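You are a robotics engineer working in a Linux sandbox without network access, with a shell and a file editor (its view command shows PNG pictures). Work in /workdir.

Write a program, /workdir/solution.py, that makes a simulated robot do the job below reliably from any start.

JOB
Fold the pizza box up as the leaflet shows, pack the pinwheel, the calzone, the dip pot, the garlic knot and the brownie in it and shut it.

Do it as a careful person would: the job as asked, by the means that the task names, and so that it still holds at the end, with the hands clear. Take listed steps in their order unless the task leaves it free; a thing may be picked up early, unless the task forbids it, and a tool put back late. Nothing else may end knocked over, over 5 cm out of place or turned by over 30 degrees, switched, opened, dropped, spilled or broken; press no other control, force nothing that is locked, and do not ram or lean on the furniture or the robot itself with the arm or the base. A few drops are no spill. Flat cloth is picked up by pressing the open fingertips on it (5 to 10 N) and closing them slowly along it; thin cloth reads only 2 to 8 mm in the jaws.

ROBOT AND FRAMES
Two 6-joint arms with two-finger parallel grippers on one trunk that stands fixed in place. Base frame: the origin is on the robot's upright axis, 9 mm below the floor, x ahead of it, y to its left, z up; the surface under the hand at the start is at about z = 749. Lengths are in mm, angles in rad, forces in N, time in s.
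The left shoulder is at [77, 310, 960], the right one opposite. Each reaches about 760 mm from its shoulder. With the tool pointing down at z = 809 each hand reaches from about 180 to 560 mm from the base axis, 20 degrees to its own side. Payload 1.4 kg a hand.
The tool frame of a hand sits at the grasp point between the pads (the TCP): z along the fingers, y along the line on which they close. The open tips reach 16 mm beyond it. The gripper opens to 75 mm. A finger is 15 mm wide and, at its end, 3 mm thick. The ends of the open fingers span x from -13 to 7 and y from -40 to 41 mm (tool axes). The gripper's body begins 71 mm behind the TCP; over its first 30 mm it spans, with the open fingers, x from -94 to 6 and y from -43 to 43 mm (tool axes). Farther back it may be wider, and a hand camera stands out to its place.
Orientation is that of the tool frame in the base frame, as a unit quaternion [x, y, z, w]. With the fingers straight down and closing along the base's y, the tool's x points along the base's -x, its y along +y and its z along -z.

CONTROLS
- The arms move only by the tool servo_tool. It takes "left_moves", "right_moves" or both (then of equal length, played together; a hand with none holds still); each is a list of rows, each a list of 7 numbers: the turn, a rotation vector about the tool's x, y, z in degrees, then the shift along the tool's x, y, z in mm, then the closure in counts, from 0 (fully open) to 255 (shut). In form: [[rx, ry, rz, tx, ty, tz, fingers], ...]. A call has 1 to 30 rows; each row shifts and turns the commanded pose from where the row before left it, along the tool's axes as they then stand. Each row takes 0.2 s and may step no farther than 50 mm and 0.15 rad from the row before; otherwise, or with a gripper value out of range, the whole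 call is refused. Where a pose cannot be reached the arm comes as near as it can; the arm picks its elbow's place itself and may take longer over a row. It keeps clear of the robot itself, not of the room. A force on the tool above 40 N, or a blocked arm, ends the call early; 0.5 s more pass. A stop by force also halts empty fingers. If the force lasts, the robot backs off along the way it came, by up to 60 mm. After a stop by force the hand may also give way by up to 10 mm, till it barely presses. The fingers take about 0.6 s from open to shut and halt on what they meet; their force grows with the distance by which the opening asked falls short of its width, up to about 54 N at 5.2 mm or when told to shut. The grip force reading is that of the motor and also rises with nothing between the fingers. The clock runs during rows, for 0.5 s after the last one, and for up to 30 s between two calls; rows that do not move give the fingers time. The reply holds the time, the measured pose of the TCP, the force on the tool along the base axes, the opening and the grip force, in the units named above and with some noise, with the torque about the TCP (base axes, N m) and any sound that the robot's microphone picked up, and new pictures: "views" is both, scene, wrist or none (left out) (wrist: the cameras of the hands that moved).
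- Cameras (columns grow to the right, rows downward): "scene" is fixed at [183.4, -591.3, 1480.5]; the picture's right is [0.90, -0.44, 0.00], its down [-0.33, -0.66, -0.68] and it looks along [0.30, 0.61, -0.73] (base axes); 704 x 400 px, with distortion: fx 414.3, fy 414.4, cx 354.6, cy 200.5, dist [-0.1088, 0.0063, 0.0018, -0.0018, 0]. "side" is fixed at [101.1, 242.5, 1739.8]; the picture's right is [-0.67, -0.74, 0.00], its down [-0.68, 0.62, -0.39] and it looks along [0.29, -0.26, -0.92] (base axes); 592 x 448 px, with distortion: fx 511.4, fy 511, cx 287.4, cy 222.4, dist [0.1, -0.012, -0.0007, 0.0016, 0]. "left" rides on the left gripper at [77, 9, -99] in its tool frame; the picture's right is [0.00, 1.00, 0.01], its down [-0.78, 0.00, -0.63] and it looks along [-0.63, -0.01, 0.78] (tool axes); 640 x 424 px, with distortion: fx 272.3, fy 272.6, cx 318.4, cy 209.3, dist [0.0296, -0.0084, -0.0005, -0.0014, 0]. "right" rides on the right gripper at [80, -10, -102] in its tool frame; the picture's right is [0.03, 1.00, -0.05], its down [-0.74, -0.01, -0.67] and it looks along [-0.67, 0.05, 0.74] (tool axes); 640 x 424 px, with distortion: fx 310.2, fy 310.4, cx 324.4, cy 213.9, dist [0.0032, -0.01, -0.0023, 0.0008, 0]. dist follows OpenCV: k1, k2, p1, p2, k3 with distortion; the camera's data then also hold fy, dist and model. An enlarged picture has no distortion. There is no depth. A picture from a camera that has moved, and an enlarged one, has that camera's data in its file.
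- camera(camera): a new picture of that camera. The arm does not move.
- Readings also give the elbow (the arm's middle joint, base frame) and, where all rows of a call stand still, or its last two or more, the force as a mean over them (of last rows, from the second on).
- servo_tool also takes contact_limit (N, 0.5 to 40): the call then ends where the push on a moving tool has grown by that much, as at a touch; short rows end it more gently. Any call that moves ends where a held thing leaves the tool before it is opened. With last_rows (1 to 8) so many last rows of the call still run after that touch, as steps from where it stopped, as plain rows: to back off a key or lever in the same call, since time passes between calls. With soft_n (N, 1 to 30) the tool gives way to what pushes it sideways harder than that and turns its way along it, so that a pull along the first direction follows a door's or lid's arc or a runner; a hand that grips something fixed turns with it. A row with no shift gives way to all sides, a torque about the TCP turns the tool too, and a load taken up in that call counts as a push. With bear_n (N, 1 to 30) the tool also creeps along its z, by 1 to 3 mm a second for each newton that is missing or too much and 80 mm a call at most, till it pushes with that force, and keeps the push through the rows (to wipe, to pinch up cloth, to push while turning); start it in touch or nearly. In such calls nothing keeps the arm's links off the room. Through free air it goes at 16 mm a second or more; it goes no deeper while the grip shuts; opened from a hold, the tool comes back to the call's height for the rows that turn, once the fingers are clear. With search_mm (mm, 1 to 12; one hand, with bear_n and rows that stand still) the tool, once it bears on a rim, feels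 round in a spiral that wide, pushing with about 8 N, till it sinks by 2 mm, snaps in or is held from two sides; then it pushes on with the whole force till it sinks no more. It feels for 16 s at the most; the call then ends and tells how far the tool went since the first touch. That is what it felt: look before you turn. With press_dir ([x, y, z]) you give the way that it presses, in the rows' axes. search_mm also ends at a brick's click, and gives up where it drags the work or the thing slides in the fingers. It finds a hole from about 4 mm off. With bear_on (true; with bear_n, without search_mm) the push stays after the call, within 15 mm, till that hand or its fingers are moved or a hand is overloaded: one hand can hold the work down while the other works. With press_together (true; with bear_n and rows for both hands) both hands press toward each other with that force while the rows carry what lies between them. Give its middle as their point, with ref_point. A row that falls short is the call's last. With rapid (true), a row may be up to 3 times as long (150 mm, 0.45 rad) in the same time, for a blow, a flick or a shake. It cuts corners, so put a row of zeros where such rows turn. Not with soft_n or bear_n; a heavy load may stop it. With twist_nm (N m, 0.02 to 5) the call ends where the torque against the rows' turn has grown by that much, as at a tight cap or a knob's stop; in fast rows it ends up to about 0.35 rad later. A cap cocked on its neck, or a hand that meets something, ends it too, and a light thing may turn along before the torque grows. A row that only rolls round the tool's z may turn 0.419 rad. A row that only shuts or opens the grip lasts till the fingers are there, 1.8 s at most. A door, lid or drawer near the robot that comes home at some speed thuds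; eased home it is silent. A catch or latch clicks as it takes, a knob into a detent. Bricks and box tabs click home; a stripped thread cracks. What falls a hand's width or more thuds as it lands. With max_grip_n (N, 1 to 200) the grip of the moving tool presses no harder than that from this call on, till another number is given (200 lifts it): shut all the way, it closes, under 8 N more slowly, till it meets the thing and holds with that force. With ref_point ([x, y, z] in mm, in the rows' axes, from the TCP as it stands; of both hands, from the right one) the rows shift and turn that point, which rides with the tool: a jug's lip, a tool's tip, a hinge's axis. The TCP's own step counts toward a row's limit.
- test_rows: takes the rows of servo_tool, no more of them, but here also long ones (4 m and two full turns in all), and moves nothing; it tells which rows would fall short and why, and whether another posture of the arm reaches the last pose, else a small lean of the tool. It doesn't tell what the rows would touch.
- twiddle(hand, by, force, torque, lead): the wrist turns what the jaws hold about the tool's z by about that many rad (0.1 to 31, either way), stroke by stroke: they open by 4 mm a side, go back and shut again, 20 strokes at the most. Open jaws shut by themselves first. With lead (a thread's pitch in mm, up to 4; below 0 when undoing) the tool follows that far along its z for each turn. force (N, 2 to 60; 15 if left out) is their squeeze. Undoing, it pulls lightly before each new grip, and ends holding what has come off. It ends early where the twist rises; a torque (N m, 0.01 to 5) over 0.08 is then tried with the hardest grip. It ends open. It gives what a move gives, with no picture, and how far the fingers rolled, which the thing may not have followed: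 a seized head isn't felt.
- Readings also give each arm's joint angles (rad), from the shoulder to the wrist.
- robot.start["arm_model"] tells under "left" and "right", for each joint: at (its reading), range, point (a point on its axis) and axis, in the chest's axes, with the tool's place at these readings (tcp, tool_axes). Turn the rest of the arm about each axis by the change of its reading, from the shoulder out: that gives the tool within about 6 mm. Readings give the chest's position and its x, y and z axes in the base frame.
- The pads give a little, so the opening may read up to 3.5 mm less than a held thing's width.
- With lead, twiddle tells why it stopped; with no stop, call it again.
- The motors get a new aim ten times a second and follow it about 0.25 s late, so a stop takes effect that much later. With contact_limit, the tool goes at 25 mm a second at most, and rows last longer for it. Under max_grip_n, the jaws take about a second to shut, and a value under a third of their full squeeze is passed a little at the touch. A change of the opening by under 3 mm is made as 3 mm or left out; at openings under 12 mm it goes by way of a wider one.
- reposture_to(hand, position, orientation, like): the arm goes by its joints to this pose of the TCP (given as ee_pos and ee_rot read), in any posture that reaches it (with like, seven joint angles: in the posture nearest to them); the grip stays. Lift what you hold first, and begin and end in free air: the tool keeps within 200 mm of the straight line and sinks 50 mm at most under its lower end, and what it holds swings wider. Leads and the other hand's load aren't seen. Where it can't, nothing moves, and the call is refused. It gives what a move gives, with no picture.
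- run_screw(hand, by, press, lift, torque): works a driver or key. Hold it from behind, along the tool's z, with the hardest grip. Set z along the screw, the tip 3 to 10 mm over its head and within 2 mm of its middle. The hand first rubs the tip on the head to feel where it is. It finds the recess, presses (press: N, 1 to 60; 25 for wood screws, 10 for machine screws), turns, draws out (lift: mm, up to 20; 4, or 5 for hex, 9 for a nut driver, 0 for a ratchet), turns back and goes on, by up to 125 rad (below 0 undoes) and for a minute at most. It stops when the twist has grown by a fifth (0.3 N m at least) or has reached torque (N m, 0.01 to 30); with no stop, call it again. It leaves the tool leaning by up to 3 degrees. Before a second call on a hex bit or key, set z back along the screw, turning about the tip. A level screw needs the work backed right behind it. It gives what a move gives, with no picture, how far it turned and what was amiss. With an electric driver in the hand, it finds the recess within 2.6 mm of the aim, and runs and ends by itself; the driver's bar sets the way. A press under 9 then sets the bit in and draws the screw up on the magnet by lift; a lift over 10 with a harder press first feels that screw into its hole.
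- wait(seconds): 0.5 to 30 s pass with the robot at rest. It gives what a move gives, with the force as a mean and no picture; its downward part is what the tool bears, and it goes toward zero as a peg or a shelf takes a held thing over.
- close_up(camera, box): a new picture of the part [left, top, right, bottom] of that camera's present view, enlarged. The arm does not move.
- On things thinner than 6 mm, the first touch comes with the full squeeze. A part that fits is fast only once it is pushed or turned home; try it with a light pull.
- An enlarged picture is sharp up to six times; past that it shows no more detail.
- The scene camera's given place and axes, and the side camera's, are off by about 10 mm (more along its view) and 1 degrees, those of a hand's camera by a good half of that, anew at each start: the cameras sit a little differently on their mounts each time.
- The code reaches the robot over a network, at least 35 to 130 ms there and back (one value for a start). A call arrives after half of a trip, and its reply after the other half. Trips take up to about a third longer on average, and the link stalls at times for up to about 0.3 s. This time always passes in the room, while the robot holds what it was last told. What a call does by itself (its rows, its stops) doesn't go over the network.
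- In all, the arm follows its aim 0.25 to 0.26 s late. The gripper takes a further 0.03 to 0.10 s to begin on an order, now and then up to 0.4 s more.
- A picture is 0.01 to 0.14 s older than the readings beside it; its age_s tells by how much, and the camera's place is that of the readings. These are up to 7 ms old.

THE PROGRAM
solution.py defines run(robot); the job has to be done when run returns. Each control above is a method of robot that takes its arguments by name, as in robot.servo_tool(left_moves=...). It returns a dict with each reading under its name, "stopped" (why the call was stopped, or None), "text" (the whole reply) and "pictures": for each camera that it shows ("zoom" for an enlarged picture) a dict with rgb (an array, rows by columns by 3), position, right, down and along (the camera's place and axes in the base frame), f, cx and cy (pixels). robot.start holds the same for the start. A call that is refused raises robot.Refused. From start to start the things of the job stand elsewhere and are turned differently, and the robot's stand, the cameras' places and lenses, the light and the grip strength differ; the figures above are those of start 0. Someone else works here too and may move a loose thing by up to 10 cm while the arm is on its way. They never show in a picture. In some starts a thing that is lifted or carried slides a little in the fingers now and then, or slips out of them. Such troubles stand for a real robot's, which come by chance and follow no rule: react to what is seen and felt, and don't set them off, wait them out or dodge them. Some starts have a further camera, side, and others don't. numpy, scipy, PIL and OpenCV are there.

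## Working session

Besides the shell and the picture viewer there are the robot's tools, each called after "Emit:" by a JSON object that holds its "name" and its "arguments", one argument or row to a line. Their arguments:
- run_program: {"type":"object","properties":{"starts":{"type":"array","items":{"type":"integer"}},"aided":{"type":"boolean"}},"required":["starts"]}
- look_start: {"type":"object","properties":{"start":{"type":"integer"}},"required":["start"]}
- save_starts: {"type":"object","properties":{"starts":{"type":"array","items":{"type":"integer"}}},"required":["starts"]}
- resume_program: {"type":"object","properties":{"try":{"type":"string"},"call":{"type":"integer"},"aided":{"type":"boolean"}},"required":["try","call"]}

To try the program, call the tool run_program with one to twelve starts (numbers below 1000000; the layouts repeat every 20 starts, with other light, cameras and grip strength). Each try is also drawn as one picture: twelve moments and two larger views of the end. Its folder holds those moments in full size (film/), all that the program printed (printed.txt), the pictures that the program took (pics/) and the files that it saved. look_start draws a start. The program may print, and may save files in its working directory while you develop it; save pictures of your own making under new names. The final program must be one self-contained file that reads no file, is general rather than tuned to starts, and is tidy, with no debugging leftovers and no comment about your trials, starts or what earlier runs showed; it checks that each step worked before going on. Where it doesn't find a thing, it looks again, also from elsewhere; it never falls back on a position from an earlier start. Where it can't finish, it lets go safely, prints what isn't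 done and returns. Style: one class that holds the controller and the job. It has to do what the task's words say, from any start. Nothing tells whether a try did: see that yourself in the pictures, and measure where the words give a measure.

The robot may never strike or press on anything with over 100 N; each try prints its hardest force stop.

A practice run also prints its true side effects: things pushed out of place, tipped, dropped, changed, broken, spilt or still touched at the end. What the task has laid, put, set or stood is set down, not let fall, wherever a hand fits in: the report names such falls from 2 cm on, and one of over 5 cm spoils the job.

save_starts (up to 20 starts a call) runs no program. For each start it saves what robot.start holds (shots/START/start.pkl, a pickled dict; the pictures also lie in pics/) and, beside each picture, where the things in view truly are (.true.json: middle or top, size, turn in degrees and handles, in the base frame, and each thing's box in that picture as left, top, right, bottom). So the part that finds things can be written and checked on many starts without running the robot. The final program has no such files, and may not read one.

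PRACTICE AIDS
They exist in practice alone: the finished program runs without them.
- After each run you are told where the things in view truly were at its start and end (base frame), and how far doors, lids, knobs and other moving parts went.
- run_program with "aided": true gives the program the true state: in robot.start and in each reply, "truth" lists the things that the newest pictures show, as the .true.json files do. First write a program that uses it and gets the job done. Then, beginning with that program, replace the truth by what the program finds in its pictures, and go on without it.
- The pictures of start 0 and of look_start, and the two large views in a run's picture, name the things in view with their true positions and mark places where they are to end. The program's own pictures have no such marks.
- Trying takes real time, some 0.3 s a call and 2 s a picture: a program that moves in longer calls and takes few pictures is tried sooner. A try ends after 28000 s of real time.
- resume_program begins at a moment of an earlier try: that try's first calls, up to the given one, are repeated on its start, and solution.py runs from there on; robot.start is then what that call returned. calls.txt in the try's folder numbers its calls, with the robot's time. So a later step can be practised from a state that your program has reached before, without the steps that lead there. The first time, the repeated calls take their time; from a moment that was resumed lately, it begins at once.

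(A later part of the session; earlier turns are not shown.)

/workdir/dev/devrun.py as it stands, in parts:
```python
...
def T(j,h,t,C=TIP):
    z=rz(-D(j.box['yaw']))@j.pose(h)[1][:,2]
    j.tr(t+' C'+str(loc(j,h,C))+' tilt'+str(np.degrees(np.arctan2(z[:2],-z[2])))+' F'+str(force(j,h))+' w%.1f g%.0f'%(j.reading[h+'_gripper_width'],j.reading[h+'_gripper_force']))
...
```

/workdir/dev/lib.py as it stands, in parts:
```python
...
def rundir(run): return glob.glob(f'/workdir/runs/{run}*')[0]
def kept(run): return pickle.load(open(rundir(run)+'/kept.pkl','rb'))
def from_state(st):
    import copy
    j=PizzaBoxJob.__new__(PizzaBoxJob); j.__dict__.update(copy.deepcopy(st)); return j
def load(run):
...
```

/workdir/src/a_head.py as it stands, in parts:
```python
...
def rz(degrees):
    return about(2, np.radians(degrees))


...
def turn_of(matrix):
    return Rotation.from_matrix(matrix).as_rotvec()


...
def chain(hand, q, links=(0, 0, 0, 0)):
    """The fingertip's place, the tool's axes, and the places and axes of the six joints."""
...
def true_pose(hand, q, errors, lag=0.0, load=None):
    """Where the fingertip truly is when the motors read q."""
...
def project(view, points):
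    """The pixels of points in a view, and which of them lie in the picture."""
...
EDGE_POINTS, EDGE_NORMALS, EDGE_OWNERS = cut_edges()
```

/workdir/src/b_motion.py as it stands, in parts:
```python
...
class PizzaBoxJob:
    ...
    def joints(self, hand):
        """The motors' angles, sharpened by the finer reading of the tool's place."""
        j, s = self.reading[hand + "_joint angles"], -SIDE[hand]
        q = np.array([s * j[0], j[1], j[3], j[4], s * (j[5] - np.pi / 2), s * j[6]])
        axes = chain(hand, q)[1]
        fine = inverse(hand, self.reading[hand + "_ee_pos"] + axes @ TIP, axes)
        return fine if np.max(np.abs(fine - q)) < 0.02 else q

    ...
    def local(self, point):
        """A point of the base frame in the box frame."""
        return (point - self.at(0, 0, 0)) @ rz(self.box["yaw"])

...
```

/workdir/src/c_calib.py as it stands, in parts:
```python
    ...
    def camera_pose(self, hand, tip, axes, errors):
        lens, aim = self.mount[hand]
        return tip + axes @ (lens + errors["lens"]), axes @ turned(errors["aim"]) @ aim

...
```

View /workdir/pics/m.png

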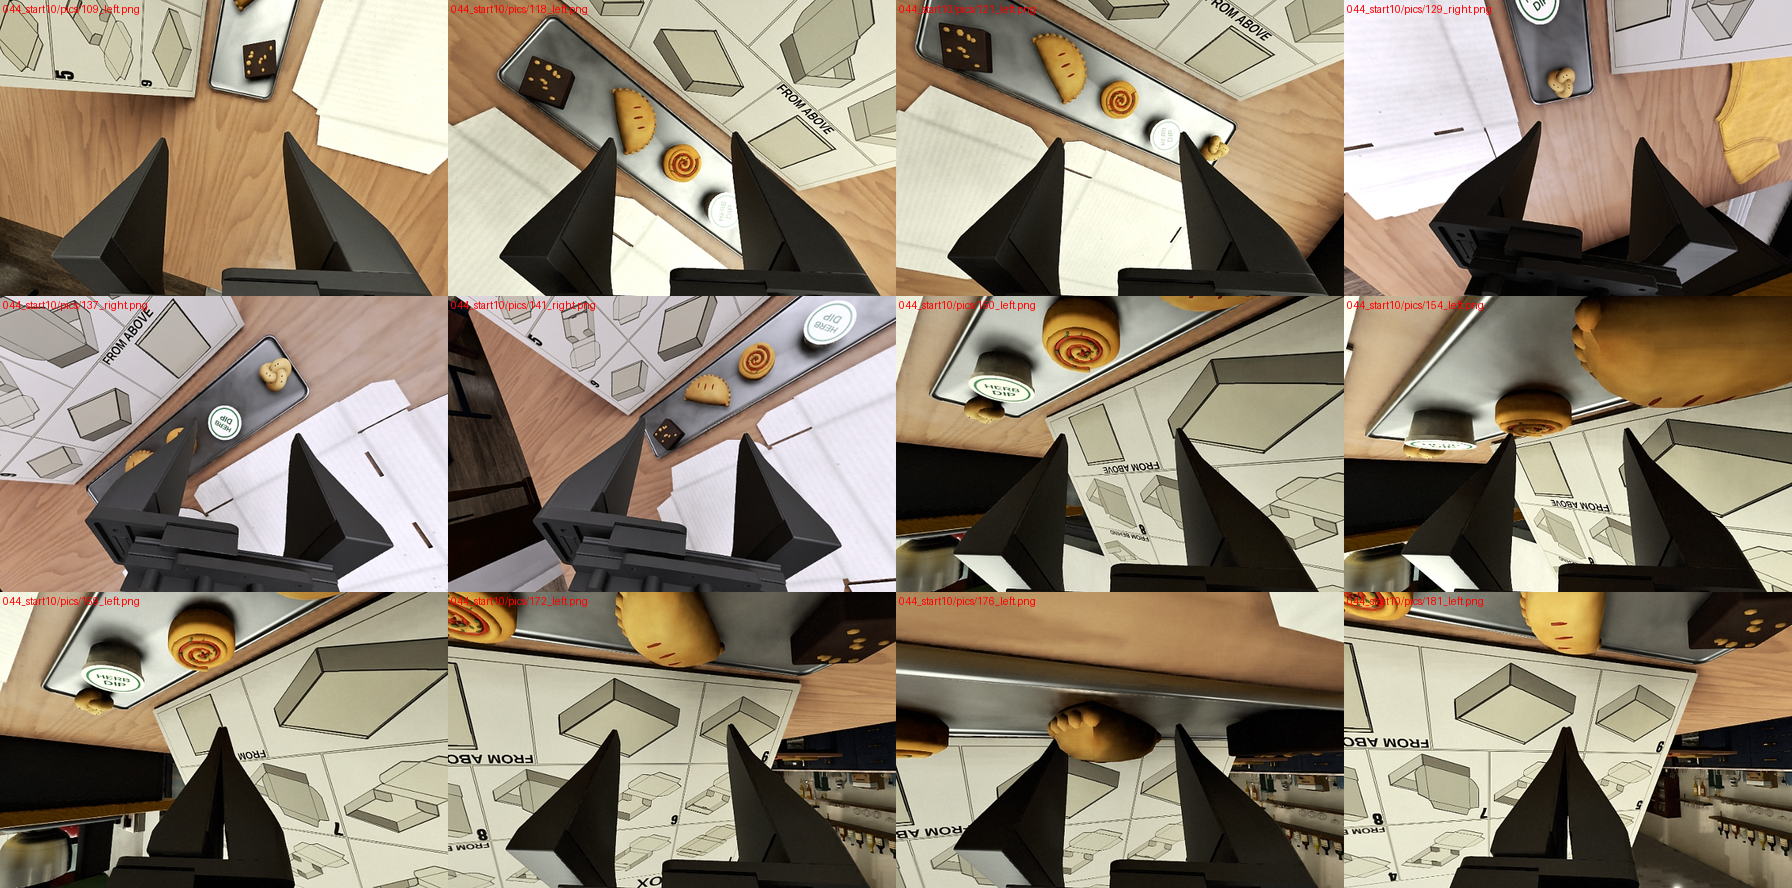

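```bash
cd /workdir && cat > dev/c2.py <<'EOF'
exec(open('/workdir/dev/lib.py').read())
np.set_printoptions(precision=1)
for run,h in [a.split(':') for a in sys.argv[1:]]:
    K=kept(run); j=from_state(K['mark cal']); shots,tips,fixed=K['cal']; L=pickle.load(open(rundir(run)+'/log.pkl','rb'))
    E=[e for e in L if h in (e.get('pictures') or {})]; e0={**j.errors[h]}
    for s in shots[h]:
        e=min(E,key=lambda e:abs(from_state(e['state']).joints(h)-s['q']).max()); tip,ax=chain(h,s['q'])[:2]
        creep=np.linalg.norm(e['pictures'][h]['position']-tip-ax@j.mount[h][0])
        def f(dq):
            p,A=j.camera_pose(h,*true_pose(h,s['q']+np.radians(dq),e0,s['lag'],s['load']),e0)
            return np.r_[s['weight']@np.r_[j.local(p)-s['position'],200*turn_of(s['axes'].T@rz(-j.box['yaw'])@A)],dq*.3]
        print('%4.1f creep %.1f'%(np.linalg.norm(f(np.zeros(6))),creep),'dq',least_squares(f,np.zeros(6)).x,'q',np.int32(np.degrees(s['q'])),'load',np.round(s['load'][3:],2).tolist(),'lag',np.int32(np.round(s['lag'])))
    print({k:np.degrees(e0[k]) for k in ('zero','sag','play')},e0['lens'])
EOF
python3 dev/c2.py 044_start10:left 044_start10:right 044_start12:left
```

```text
 1.5 creep 0.4 dq [-0.1 -0.1  0.1 -0.1 -0.  -0.1] q [ -47   37   90   75  -26 -111] load [-0.61, 0.2, 0.0] lag [ 0 -1 -1  1  1  1]
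 1.2 creep 0.4 dq [ 0.1 -0.   0.1 -0.1  0.1  0.1] q [ -59   25  116   11  -30 -100] load [0.66, 0.22, -0.0] lag [ 1  1 -1  1  1 -1]
 3.6 creep 0.8 dq [ 0.2 -0.1  0.3 -0.4  0.1  0.2] q [-54  68  31  60 -32 -94] load [0.49, 0.24, 0.0] lag [-1 -1  1 -1  1 -1]
 3.4 creep 0.3 dq [-0.3  0.3 -0.4  0.3 -0.1 -0.3] q [ -9   0 129  36  14 -72] load [0.37, -0.12, -0.0] lag [-1  1 -1  0 -1 -1]
 2.7 creep 0.7 dq [-0.1 -0.3  0.5 -0.3 -0.2 -0.1] q [-46  58  42  57  17 -47] load [0.54, -0.14, -0.0] lag [ 1 -1  1 -1 -1 -1]
 1.8 creep 0.8 dq [-0.1 -0.   0.   0.  -0.2 -0. ] q [-54  32 105  -1  11 -31] load [1.07, -0.07, 0.0] lag [ 1  1 -1  1  1 -1]
 4.8 creep 0.3 dq [-0.2 -0.1  0.1 -0.  -0.1 -0.1] q [-33  33  89  40   6  12] load [0.43, -0.05, 0.0] lag [-1 -1  1 -1  1 -1]
 0.7 creep 0.2 dq [ 0.   0.  -0.  -0.   0.   0.1] q [-54   0 137   0   5  53] load [1.05, -0.04, 0.0] lag [ 1  1 -1  1  1 -1]
17.3 creep 0.5 dq [ 0.6  1.3 -2.3  1.1 -0.1 -0.1] q [-11  63  44  72  37  53] load [-0.02, -0.29, 0.0] lag [ 0 -1  1 -1 -1 -1]
 1.8 creep 0.6 dq [-0.1 -0.  -0.  -0.  -0.1 -0.1] q [-20  13 123   6  23  64] load [0.89, -0.16, -0.0] lag [ 1  1 -1  1  1 -1]
 1.3 creep 0.1 dq [ 0.1  0.  -0.2  0.2  0.3  0. ] q [-67  45  62  57  -5  93] load [0.41, 0.05, -0.0] lag [ 1 -1  1 -1  1 -1]
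{'zero': array([-0.8,  0.5, -0. , -3.6, -1.3,  1.1]), 'sag': array([-0. ,  0. , -0. ,  0.6,  0.4,  0. ]), 'play': array([ 0.1,  0.1,  0. , -0. ,  0.1, -0. ])} [-1.1  3.6  5.5]
 1.8 creep 0.7 dq [-0.  -0.2  0.3 -0.2  0.1 -0.1] q [ -4  53  49  77  -4 111] load [-0.02, 0.04, 0.0] lag [-1 -1  1  1  1 -1]
20.4 creep 0.4 dq [ 0.7  1.7 -3.2  1.5 -0.4  0.7] q [ 46  65  33  81  15 105] load [-0.02, -0.12, -0.0] lag [ 1 -1  0 -1 -1  1]
 4.6 creep 0.3 dq [-0.3 -0.2  0.1  0.  -0.  -0.3] q [ 43  38  94  73  32 101] load [-0.65, -0.23, 0.0] lag [ 1  1 -1  1 -1  1]
 4.7 creep 0.3 dq [-0.2  0.1  0.  -0.5 -0.1 -0.6] q [ 50  15 126  18  29  99] load [0.51, -0.22, -0.0] lag [-1  1 -1  1  1  1]
 3.0 creep 0.3 dq [-0.1 -0.1  0.3 -0.3 -0.   0. ] q [  3  -6 130  41  14  67] load [0.36, -0.12, -0.0] lag [ 1  1 -1 -1  1  1]
 3.1 creep 0.7 dq [-0.1 -0.2  0.1  0.   0.   0.1] q [-21  13 130  20 -34  -2] load [0.38, 0.27, -0.0] lag [ 1 -1  1  1  1  1]
10.4 creep 0.3 dq [-0.1  0.6 -1.2  0.4 -0.  -0.1] q [ 25  27  98  49  -5 -16] load [0.12, 0.04, 0.0] lag [-1 -1  1 -1 -1  1]
 6.1 creep 0.6 dq [ 0.3 -0.2  0.7 -0.4 -0.1  0.1] q [  6  60  42  60 -43 -28] load [0.41, 0.32, 0.0] lag [ 0 -1  1 -1  1  0]
 4.2 creep 0.7 dq [-0.1 -0.5  0.2  0.2  0.  -0. ] q [  5  -7 161 -11   3 -31] load [0.93, -0.02, -0.0] lag [ 1  1 -1  1 -1  1]
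 8.4 creep 0.6 dq [-0.6  0.1 -0.4  0.7 -0.2 -0.5] q [ 57   9 139  -4  10 -52] load [0.88, -0.07, -0.0] lag [ 0 -1  1 -1 -1  1]
11.1 creep 0.6 dq [ 0.4  1.5 -2.8  1.6 -0.2  0.3] q [ 34  56  42  76   3 -78] load [0.12, -0.03, -0.0] lag [ 1 -1  1 -1  1  1]
 5.5 creep 0.5 dq [-0.4  0.1 -0.2  0.5  0.  -0.6] q [ 34   5 136  16 -39 -97] load [0.54, 0.28, -0.0] lag [ 1  1 -1  1  1  1]
{'zero': array([-0.5,  0. , -1.7,  6.1, -0.4, -1.4]), 'sag': array([-0. ,  0.1,  0.1,  0.9,  0.3,  0. ]), 'play': array([ 0.3,  0.2, -0. ,  0.1,  0.1,  0.1])} [-5.8  0.9  1.6]
 1.7 creep 0.5 dq [-0.   0.2 -0.1 -0.1  0.   0.1] q [ -16  -10  135   66    9 -111] load [-0.3, -0.08, 0.0] lag [ 1  1  0  1 -1  1]
 3.3 creep 0.5 dq [-0.  -0.3  0.2 -0.1 -0.  -0.3] q [ -19   36   88   76   14 -102] load [-0.56, -0.11, 0.0] lag [ 1 -1  1 -1 -1 -1]
 1.1 creep 0.3 dq [ 0.   0.1 -0.2  0.2 -0.1  0. ] q [-61  54  56  76 -33 -98] load [-0.19, 0.26, -0.0] lag [ 1 -1  1  1  1 -1]
 2.1 creep 0.4 dq [ 0.  -0.1  0.2 -0.4  0.   0.1] q [-58  35 100  11 -28 -71] load [0.8, 0.2, -0.0] lag [-1  1 -1  1 -1 -1]
 2.7 creep 0.3 dq [-0.3  0.1 -0.1  0.3 -0.1 -0.4] q [-36   1 126  34 -24 -59] load [0.45, 0.19, 0.0] lag [-1  1 -1 -1 -1 -1]
 3.5 creep 0.7 dq [ 0.  -0.2 -0.1  0.3 -0.2  0.1] q [-35  13 131  -7   8 -28] load [1.04, -0.05, -0.0] lag [-1 -1 -1  1 -1 -1]
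 3.2 creep 0.6 dq [-0.1  0.3 -0.5  0.5 -0.1 -0. ] q [-45  30  88  48  12  27] load [0.34, -0.1, 0.0] lag [ 1 -1  1 -1  1 -1]
16.8 creep 0.4 dq [-0.  -4.1  8.2 -4.1 -0.3 -0.4] q [-41  73  26  69  35  34] load [0.28, -0.28, -0.0] lag [-1  0 -1  1 -1 -1]
 5.3 creep 0.7 dq [-0.1  0.2 -0.5  0.1 -0.2  0.2] q [-71  70  31  54 -14  39] load [0.62, 0.11, -0.0] lag [ 0  1 -1  1  1 -1]
 2.7 creep 0.3 dq [-0.1  0.   0.  -0.2 -0.  -0. ] q [ -6  16 110  68  30  71] load [-0.4, -0.24, -0.0] lag [-1  1 -1 -1 -1 -1]
 2.9 creep 0.5 dq [ 0.2  0.1 -0.1  0.1  0.2  0.1] q [-39  -8 148  26  -6  79] load [0.36, 0.06, 0.0] lag [ 1  1 -1  1  1 -1]
{'zero': array([ 0.4, -0.8, -0.2,  3.2, -1. ,  0. ]), 'sag': array([0. , 0.1, 0. , 0.6, 0.3, 0. ]), 'play': array([ 0.2,  0.1, -0.1,  0.1, -0. , -0. ])} [-2.5  5.4  3.7]
```

```bash
cd /workdir && cat > dev/c3.py <<'EOF'
exec(open('/workdir/dev/lib.py').read())
ims=[]
for run,h,k in (('044_start10','left',8),('044_start10','right',1),('044_start10','right',10),('044_start12','left',7)):
    K=kept(run); j=from_state(K['mark cal']); s=K['cal'][0][h][k]; L=load(run)
    e=min([e for e in L if h in (e.get('pictures') or {})],key=lambda e:abs(from_state(e['state']).joints(h)-s['q']).max())
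    im=e['pictures'][h]['rgb'][:,:,::-1].copy(); p,ins=project({**s,'rgb':im},EDGE_POINTS)
    for u in p[ins]: cv2.circle(im,tuple(np.int32(u+.5)),1,(0,0,255),-1)
    c,A=j.camera_pose(h,*true_pose(h,s['q'],j.errors[h],s['lag'],s['load']),j.errors[h])
    print(j.local(c)-s['position'],np.degrees(turn_of(s['axes'].T@rz(-j.box['yaw'])@A)),np.sqrt(np.diag(np.linalg.inv(s['weight'].T@s['weight']))),e['pictures'][h].get('age_s'))
    p,ins=project({**s,'rgb':im,'position':j.local(c),'axes':rz(-j.box['yaw'])@A},EDGE_POINTS)
    for u in p[ins][::2]: cv2.circle(im,tuple(np.int32(u+.5)),1,(255,0,0),-1)
    ims.append(im)
cv2.imwrite('/workdir/pics/m.png',np.vstack([np.hstack(ims[:2]),np.hstack(ims[2:])]))
EOF
python3 dev/c3.py
```

```text
[-3.02 -3.81  0.75] [ 0.04 -0.6   0.37] [0.33 0.36 0.35 0.31 0.31 0.32] 0.026
[ 2.25 -6.5   0.05] [-0.33 -0.09 -0.03] [0.4  0.35 0.34 0.33 0.32 0.33] 0.037
[-0.65 -4.68  0.11] [ 0.18 -0.25 -0.08] [0.76 0.51 0.52 0.39 0.49 0.41] 0.026
[ 5.23 -3.86 -0.26] [-0.15 -0.44  0.17] [0.37 0.64 0.7  0.41 0.41 0.36] 0.063
```

View /workdir/pics/m.png

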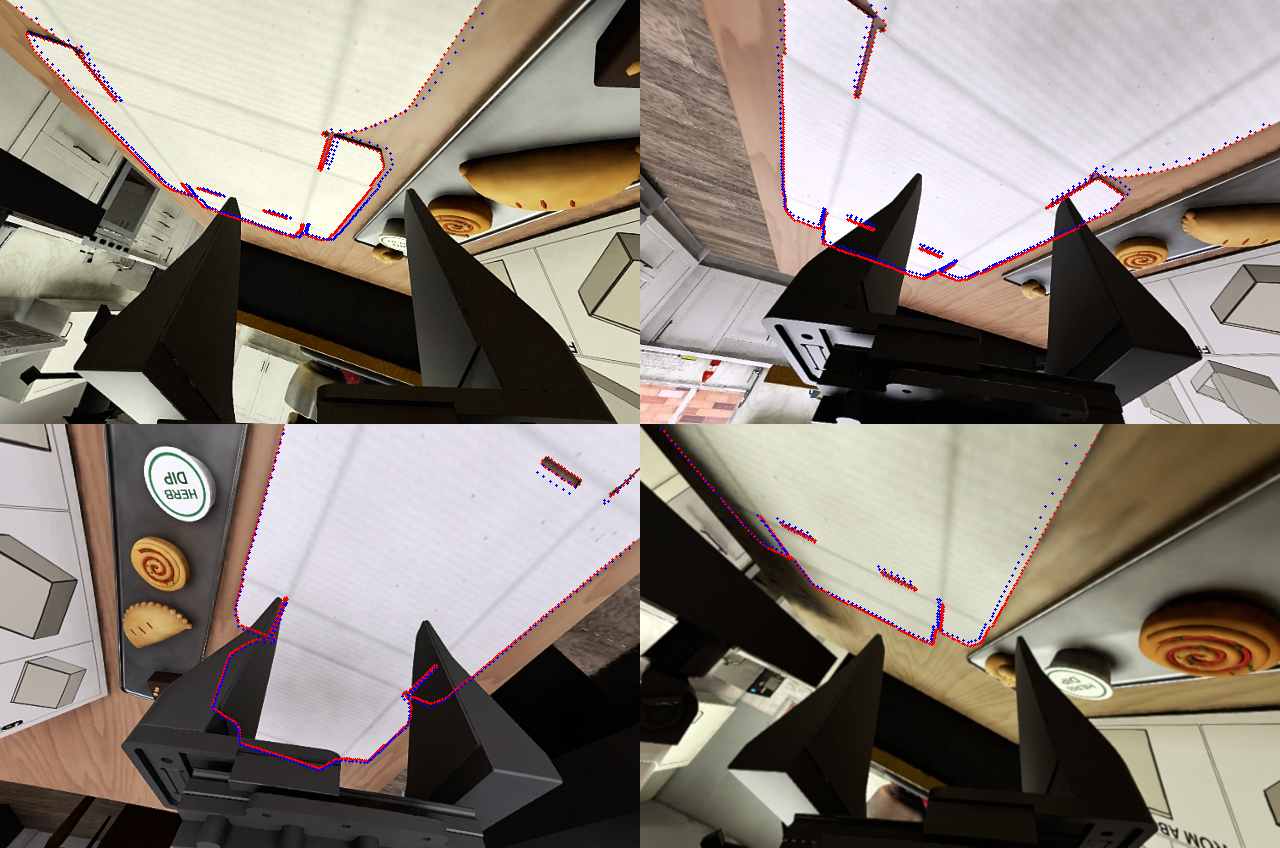

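```bash
cd /workdir && ls . src dev old old/dev_v1 runs && cat src/a_head.py
```

```text
.:
build.py
dev
last.sh
mont.py
old
pics
runs
shots
solution.py
src
start0

dev:
c1.py
c2.py
c3.py
cal004.pkl
ctl.py
devrun.py
e1.py
e2.py
e3.py
fit0.py
fitself.py
hand.py
kin.py
layouts.py
lib.py
mod0.py
old_press.py
plan20.py
prim.py
s1.py
s2.py
selfcol.py
util.py
x1.py
x2.py
x3.py
x4.py
x5.py

old:
dev_v1
src_v1

old/dev_v1:
cal004.pkl
ctl.py
devrun.py
e1.py
e2.py
e3.py
fit0.py
fitself.py
hand.py
kin.py
layouts.py
lib.py
mod0.py
old_press.py
plan20.py
prim.py
s1.py
selfcol.py
util.py
x1.py
x2.py
x3.py
x4.py

runs:
002_start0
004_start7
005_start7
006_start7
007_start7
008_start4
009_start4
010_start4
011_start4
012_start4
013_start4
014_start4
015_start7
016_start7
017_start7
018_start7
019_start7
020_start7
021_start7
022_start7
023_start7
024_start7
025_start7
026_start7
027_start7
028_start7
029_start7
030_start7
031_start7
032_start7
033_start7
034_start7
035_start7
036_start7
037_start7
038_start7
039_start7
040_start7
041_start7
042_start7
043_start7
044_start10
044_start12
044_start9

src:
a_head.py
b_motion.py
c_calib.py
"""Fold a pizza box from its flat blank, pack five pieces of food in it and shut it.

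Lengths are in mm. The box frame has its origin on the table under the middle of the
base, x across the box (away from the robot), y toward the lid and z up.
"""
import re

import cv2
import numpy as np
from scipy.ndimage import map_coordinates
from scipy.optimize import least_squares
from scipy.spatial.distance import cdist
from scipy.spatial.transform import Rotation

SIDE = {"left": 1.0, "right": -1.0}
OTHER = {"left": "right", "right": "left"}
ACROSS, ALONG, UP = np.eye(3)
NONE = np.zeros(3)
DOWN = np.diag([-1.0, 1.0, -1.0])
OPEN, SHUT = 75.0, 0.0

# The arms: link lengths, joint limits, joint stiffness (N m / rad), friction (rad) and weights (N).
TCP = np.array([44.0, 0.0, 166.3])
TIP = np.array([1.5, 0.0, 15.0])
TIP_CORNERS = np.array([[6.3, -38.5, 14.2], [6.3, 38.5, 14.2]])
LOWER = np.array([-2.5, -1.5, 0.42, -1.535, -1.535, -2.059])
UPPER = np.array([2.5, 2.05, 3.05, 1.535, 1.535, 2.059])
STIFFNESS = np.array([80.0, 80.0, 80.0, 10.0, 10.0, 10.0])
FRICTION = np.radians([0.4, 1.3, 0.95, 1.25, 1.0, 0.72])
WEIGHTS = 9.81 * np.array([0, 1.47, 0.98, 0.47, 0.4, 0.6])

# What is unknown about an arm, each with its count and expected size.
ARM_ERRORS = {
    "lens": (3, 8.0), "aim": (3, 0.012), "zero": (6, 0.03), "foot": (3, 5.0),
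    "lean": (3, 0.02), "sag": (6, np.radians([0, 0.06, 0.06, 0.4, 0.4, 0])),
    "play": (6, 0.002), "links": (4, 1.0),
}

# The blank: for each panel its parent, a point on its crease, the crease's axis and its outline.
CARD = 3.0


def mirrored(outline):
    return [(-x, y) for x, y in outline[::-1]]


def symmetric(half):
    return half + mirrored(half)


WALL = [(96.5, -98.2), (147.3, -98.2), (147.3, 98.2), (96.5, 98.2)]
FRONT_EAR = [(99.5, -98.2), (99.5, -157.6), (135.2, -157.6), (145.3, -137.6), (145.3, -98.2)]
BACK_EAR = [(145.3, 98.2), (145.3, 136.4), (135.2, 156.4), (99.5, 156.4), (99.5, 98.2)]
WING = [(92.2, 159.0), (100.6, 160.8), (109.3, 166.1), (117.6, 175.4), (126.1, 188.9),
        (134.7, 205.8), (134.7, 321.5), (92.2, 338.3)]
SLOT = [(34.8, -97.0), (34.8, -92.4), (71.4, -92.4), (71.4, -97.0)]
PANELS = {
    "base": (None, (0, 0), (1, 0), symmetric([(96.5, -101.5), (96.5, 101.5)])),
    "far side": ("base", (96.5, 0), (0, -1), WALL),
    "near side": ("base", (-96.5, 0), (0, 1), mirrored(WALL)),
    "far front ear": ("far side", (122, -98.2), (-1, 0), FRONT_EAR),
    "near front ear": ("near side", (-122, -98.2), (-1, 0), mirrored(FRONT_EAR)),
    "far back ear": ("far side", (122, 98.2), (1, 0), BACK_EAR),
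    "near back ear": ("near side", (-122, 98.2), (1, 0), mirrored(BACK_EAR)),
    "front wall": ("base", (0, -101.5), (-1, 0),
                   symmetric([(97.7, -152.6), (97.7, -107.0), (96.5, -101.5)])),
    "wall top": ("front wall", (0, -152.6), (-1, 0), symmetric([(93.5, -159.5), (93.5, -152.6)])),
    "inner wall": ("wall top", (0, -159.5), (-1, 0),
                   symmetric([(36.0, -207.8), (37.5, -210.8), (69.0, -210.8), (70.5, -207.8),
                              (90.5, -207.8), (93.5, -159.5)])),
    "back wall": ("base", (0, 101.5), (1, 0), symmetric([(96.4, 101.5), (96.4, 152.6)])),
    "lid": ("back wall", (0, 152.6), (1, 0), symmetric([(92.2, 152.6), (92.2, 345.5)])),
    "far wing": ("lid", (92.2, 250), (0, -1), WING),
    "near wing": ("lid", (-92.2, 250), (0, 1), mirrored(WING)),
    "flap": ("lid", (0, 345.5), (1, 0), symmetric([(86.8, 345.5), (75.2, 387.8)])),
}


def about(axis, angle):
    """Turns by angles (rad) about the axis 0, 1 or 2."""
    m, i, j = np.zeros((*np.shape(angle), 3, 3)), (axis + 1) % 3, (axis + 2) % 3
    m[..., axis, axis] = 1
    m[..., i, i] = m[..., j, j] = np.cos(angle)
    m[..., j, i] = np.sin(angle)
    m[..., i, j] = -m[..., j, i]
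    return m


def rx(degrees):
    return about(0, np.radians(degrees))


def ry(degrees):
    return about(1, np.radians(degrees))


def rz(degrees):
    return about(2, np.radians(degrees))


def apply(matrices, vectors):
    return (matrices @ np.asarray(vectors, float)[..., None])[..., 0]


def turned(vector):
    return cv2.Rodrigues(np.asarray(vector, float))[0]


def turn_of(matrix):
    return Rotation.from_matrix(matrix).as_rotvec()


def unit(v):
    return v / np.maximum(np.linalg.norm(v, axis=-1, keepdims=True), 1e-9)


def facing(heading, pitch=0.0):
    """Fingers down, their straight edge toward heading; pitch swings the tips that way (degrees)."""
    return rz(heading + 180) @ DOWN @ ry(pitch)


def shoulder(hand):
    return np.array([60.0, 300.0 * SIDE[hand], 960.0])


def chain(hand, q, links=(0, 0, 0, 0)):
    """The fingertip's place, the tool's axes, and the places and axes of the six joints."""
    r0 = about(2, q[..., 0])
    r1, r2, r3 = (r0 @ about(1, q[..., 1:k].sum(-1)) for k in (2, 3, 4))
    r5 = r3 @ about(0, q[..., 4]) @ about(2, q[..., 5])
    none = 0 * r0[..., 0]
    steps = [none + shoulder(hand), r0[..., 0] * (20 + links[0]), r1[..., 2] * (264 + links[1]),
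             r2 @ [-60, 0, 245 + links[2]], r3[..., 2] * (74 + links[3]), none]
    places = np.cumsum(np.stack(steps, -2), -2)
    axes = np.stack([r0[..., 2], r0[..., 1], r0[..., 1], r0[..., 1], r3[..., 0], r5[..., 2]], -2)
    return places[..., 5, :] + r5 @ (TCP + TIP), r5, places, axes


def inverse(hand, tip, axes):
    """The joint angles for a pose of the fingertip; beyond reach the elbow leaves its range."""
    x, y, z = np.moveaxis(tip - axes @ (TCP + TIP) - shoulder(hand), -1, 0)
    swing = np.arctan2(y, x)
    m = about(2, -swing) @ axes
    pitch = np.arctan2(m[..., 0, 2], m[..., 2, 2]) % (2 * np.pi)
    out, rise = np.hypot(x, y) - 20 - 74 * np.sin(pitch), z - 74 * np.cos(pitch)
    fore = np.hypot(60, 245)
    bend = np.arccos(np.clip((out ** 2 + rise ** 2 - 264 ** 2 - fore ** 2) / (2 * 264 * fore), -1, 1))
    upper = np.arctan2(out, rise) - np.arctan2(fore * np.sin(bend), 264 + fore * np.cos(bend))
    elbow = bend + np.arctan2(60, 245)
    return np.stack([swing, upper, elbow, pitch - upper - elbow,
                     -np.arcsin(np.clip(m[..., 1, 2], -1, 1)), np.arctan2(m[..., 1, 0], m[..., 1, 1])], -1)


def slack(q):
    """How far the nearest joint is from its limit."""
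    return np.minimum(q - LOWER, UPPER - q).min(-1)


def joint_torques(hand, q, force, torque):
    """The joint torques (N m) with which the fingertip exerts a force and a torque."""
    tip, _, places, axes = chain(hand, q)
    return apply(np.cross(axes, tip[..., None, :] - places), force) / 1000 + apply(axes, torque)


def gravity_torques(hand, q):
    _, r, places, axes = chain(hand, q)
    centres = (places[..., [0, 1, 2, 4, 4, 4], :] + places[..., [0, 2, 3, 4, 4, 4], :]) / 2
    centres += np.array([0, 0, 0, 0, 10, 75])[:, None] * r[..., None, :, 2]
    beyond = np.triu(np.ones((6, 6))) * WEIGHTS
    levers = beyond @ centres - beyond.sum(1)[:, None] * places
    return (axes[..., 1] * levers[..., 0] - axes[..., 0] * levers[..., 1]) / 1000


def true_pose(hand, q, errors, lag=0.0, load=None):
    """Where the fingertip truly is when the motors read q."""
    load = gravity_torques(hand, q) if load is None else load
    q = q + errors["zero"] + errors["sag"] * load + errors["play"] * lag
    tip, axes, _, _ = chain(hand, q, errors["links"])
    lean = turned(errors["lean"])
    return (tip - shoulder(hand)) @ lean.T + shoulder(hand) + errors["foot"], lean @ axes


def unpack_errors(vector):
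    errors, at = {}, 0
    for name, (count, size) in ARM_ERRORS.items():
        errors[name] = vector[at:at + count] * size
        at += count
    return errors


def between(start, stops, step, turn):
    """Poses from start through the stops, at most step (mm) and turn (rad) apart."""
    p, r = start[:2]
    poses = []
    for stop in stops:
        p1, r1 = np.asarray(stop[0], float), stop[1]
        vector = turn_of(r.T @ r1)
        n = max(1, int(np.ceil(max(np.linalg.norm(p1 - p) / step, np.linalg.norm(vector) / turn))))
        poses += [(p + (p1 - p) * k / n, r @ turned(vector * k / n), *stop[2:]) for k in range(1, n + 1)]
        p, r = p1, r1
    return poses


def stop(point, axes, contact=TIP, force=NONE, torque=NONE):
    """The fingertip's pose and load when the tool's point contact is at point and exerts a force."""
    offset = axes @ (np.asarray(contact) - TIP)
    return point - offset, axes, np.asarray(force, float), torque + np.cross(offset, force) / 1000


def act(hand, opening, *stops, step=12, rest=0, squeeze=200):
    """One call's worth of a routine: a hand goes through stops, given in the box frame."""
    return {"hand": hand, "opening": opening, "stops": stops, "step": step, "rest": rest, "squeeze": squeeze}


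def panel_frames(box):
    """For each panel the turn and shift that take it from the flat blank to where it is."""
    frames = {"base": (rz(box["yaw"]), np.array([box["x"], box["y"], box["z"]]))}
    for name, (parent, point, axis, _) in PANELS.items():
        if parent:
            r0, t0 = frames[parent]
            fold = turned(np.radians(box[name]) * np.array([*axis, 0.0]))
            pivot = np.array([*point, CARD / 2])
            frames[name] = (r0 @ fold, t0 + r0 @ (pivot - fold @ pivot))
    return frames


def rod(first, last, count):
    return np.linspace(first, last, count)


FINGER_BALLS = np.concatenate([
    rod((5, 1, 14, 2), (-1, 10, -48, 8), 9), rod((-2, 1, 14, 2), (-38, 7, -30, 7), 7),
    rod((-48, 8, -37, 7), (-84, 11, -54, 8), 4), rod((-3, 15, -62, 10), (-85, 15, -62, 10), 7),
    rod((-6, 5, -8, 5), (-24, 11, -42, 11), 4)])
BODY_BALLS = np.concatenate([
    *(rod((x, -30, -83, 12), (x, 30, -83, 12), 4) for x in (-82, -44, -6)),
    rod((-44, 0, -110, 29), (-44, 0, -150, 29), 3), rod((0, 0, -102, 7), (75, 0, -113, 7), 7),
    [(90, 0, -115, 17)]])


def hand_balls(tip, axes, width):
    """Balls (centre and radius) that fill the fingers, the gripper and its camera."""
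    finger = FINGER_BALLS + [0, width / 2, 0, 0]
    balls = np.concatenate([finger, finger * [1, -1, 1, 1], BODY_BALLS])
    centres = tip[..., None, :] + (balls[:, :3] - TIP) @ np.swapaxes(axes, -1, -2)
    return np.concatenate([centres, np.broadcast_to(balls[:, 3:], (*centres.shape[:-1], 1))], -1)


def arm_balls(hand, tip, axes, width):
    """The balls of a hand and those of its arm."""
    _, _, places, turns = chain(hand, inverse(hand, tip, axes))
    return np.concatenate([hand_balls(tip, axes, width), [[*places[3], 46]],
                           rod([*places[4], 33], [*(places[4] - 72 * turns[4]), 33], 4),
                           rod([*places[3], 33], [*places[2], 33], 7), rod([*places[2], 45], [*places[1], 45], 6)])


def plate_gaps(balls):
    """How far balls are from the plate that carries the arms."""
    ahead, beside, above = balls[..., 0] - 162, np.abs(balls[..., 1]) - 440, np.abs(balls[..., 2] - 821) - 37
    out = np.stack([ahead, beside, above], -1)
    return np.linalg.norm(np.maximum(out, 0), axis=-1) + np.minimum(out.max(-1), 0) - balls[..., 3]


def hull_lines(outline):
    corners = cv2.convexHull(np.float32(outline))[:, 0].astype(float)
    normals = unit(np.roll(corners, -1, 0) - corners)[:, ::-1] * [1, -1]
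    return normals, np.sum(normals * corners, 1)


HULLS = {name: hull_lines(panel[3]) for name, panel in PANELS.items()}


def panel_gaps(balls, frames, name):
    """How far balls are from one panel of the box."""
    flat = (balls[..., :3] - frames[name][1]) @ frames[name][0]
    beside = np.max(flat[..., :2] @ HULLS[name][0].T - HULLS[name][1], -1)
    above = np.abs(flat[..., 2] - CARD / 2) - CARD / 2
    return np.hypot(np.maximum(beside, 0), np.maximum(above, 0)) - balls[..., 3]


def ball_gap(some, others):
    return float(np.min(cdist(some[:, :3], others[:, :3]) - some[:, 3:] - others[:, 3]))


def project(view, points):
    """The pixels of points in a view, and which of them lie in the picture."""
    d = (np.asarray(points, float) - view["position"]) @ view["axes"]
    depth = np.maximum(d[..., 2], 1.0)
    x, y = np.clip(d[..., 0] / depth, -2, 2), np.clip(d[..., 1] / depth, -2, 2)
    k1, k2, p1, p2, _ = view["dist"]
    r2 = x * x + y * y
    k = 1 + k1 * r2 + k2 * r2 * r2
    u = view["cx"] + view["f"] * (x * k + 2 * p1 * x * y + p2 * (r2 + 2 * x * x))
    v = view["cy"] + view["fy"] * (y * k + p1 * (r2 + 2 * y * y) + 2 * p2 * x * y)
    rows, columns = view["rgb"].shape[:2]
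    corner = (max(view["cx"], columns - view["cx"]) ** 2 + max(view["cy"], rows - view["cy"]) ** 2)
    inside = (d[..., 2] > 20) & (r2 < 1.6 * corner / view["f"] ** 2)
    return np.stack([u, v], -1), inside & (u > 3) & (u < columns - 4) & (v > 3) & (v < rows - 4)


def sample(image, pixels, order=1):
    return map_coordinates(image, [pixels[..., 1], pixels[..., 0]], order=order, mode="nearest")


def cut_edges(step=3.0):
    """Points along the cut edges of the flat blank, with their outward normals and panels."""
    outlines = [(name, panel[3]) for name, panel in PANELS.items()]
    shapes = [np.float32(outline) for _, outline in outlines]
    points, normals, owners = [], [], []
    for index, (name, outline) in enumerate(outlines + [("base", SLOT), ("base", mirrored(SLOT))]):
        corners = np.array(outline)
        for a, b in zip(corners, np.roll(corners, -1, 0)):
            length, along = np.linalg.norm(b - a), unit(b - a)
            normal = np.array([along[1], -along[0]])
            for s in np.linspace(2, length - 2, int(max(length - 1.5, 0) / step)):
                point = a + along * s
                beside = tuple(map(float, point + 0.7 * normal))
                if index >= len(shapes) or all(cv2.pointPolygonTest(o, beside, False) < 0 for o in shapes):
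                    points.append([*point, CARD])
                    normals.append([*normal, 0.0])
                    owners.append(name)
    return np.array(points), np.array(normals), np.array(owners)


EDGE_POINTS, EDGE_NORMALS, EDGE_OWNERS = cut_edges()
```

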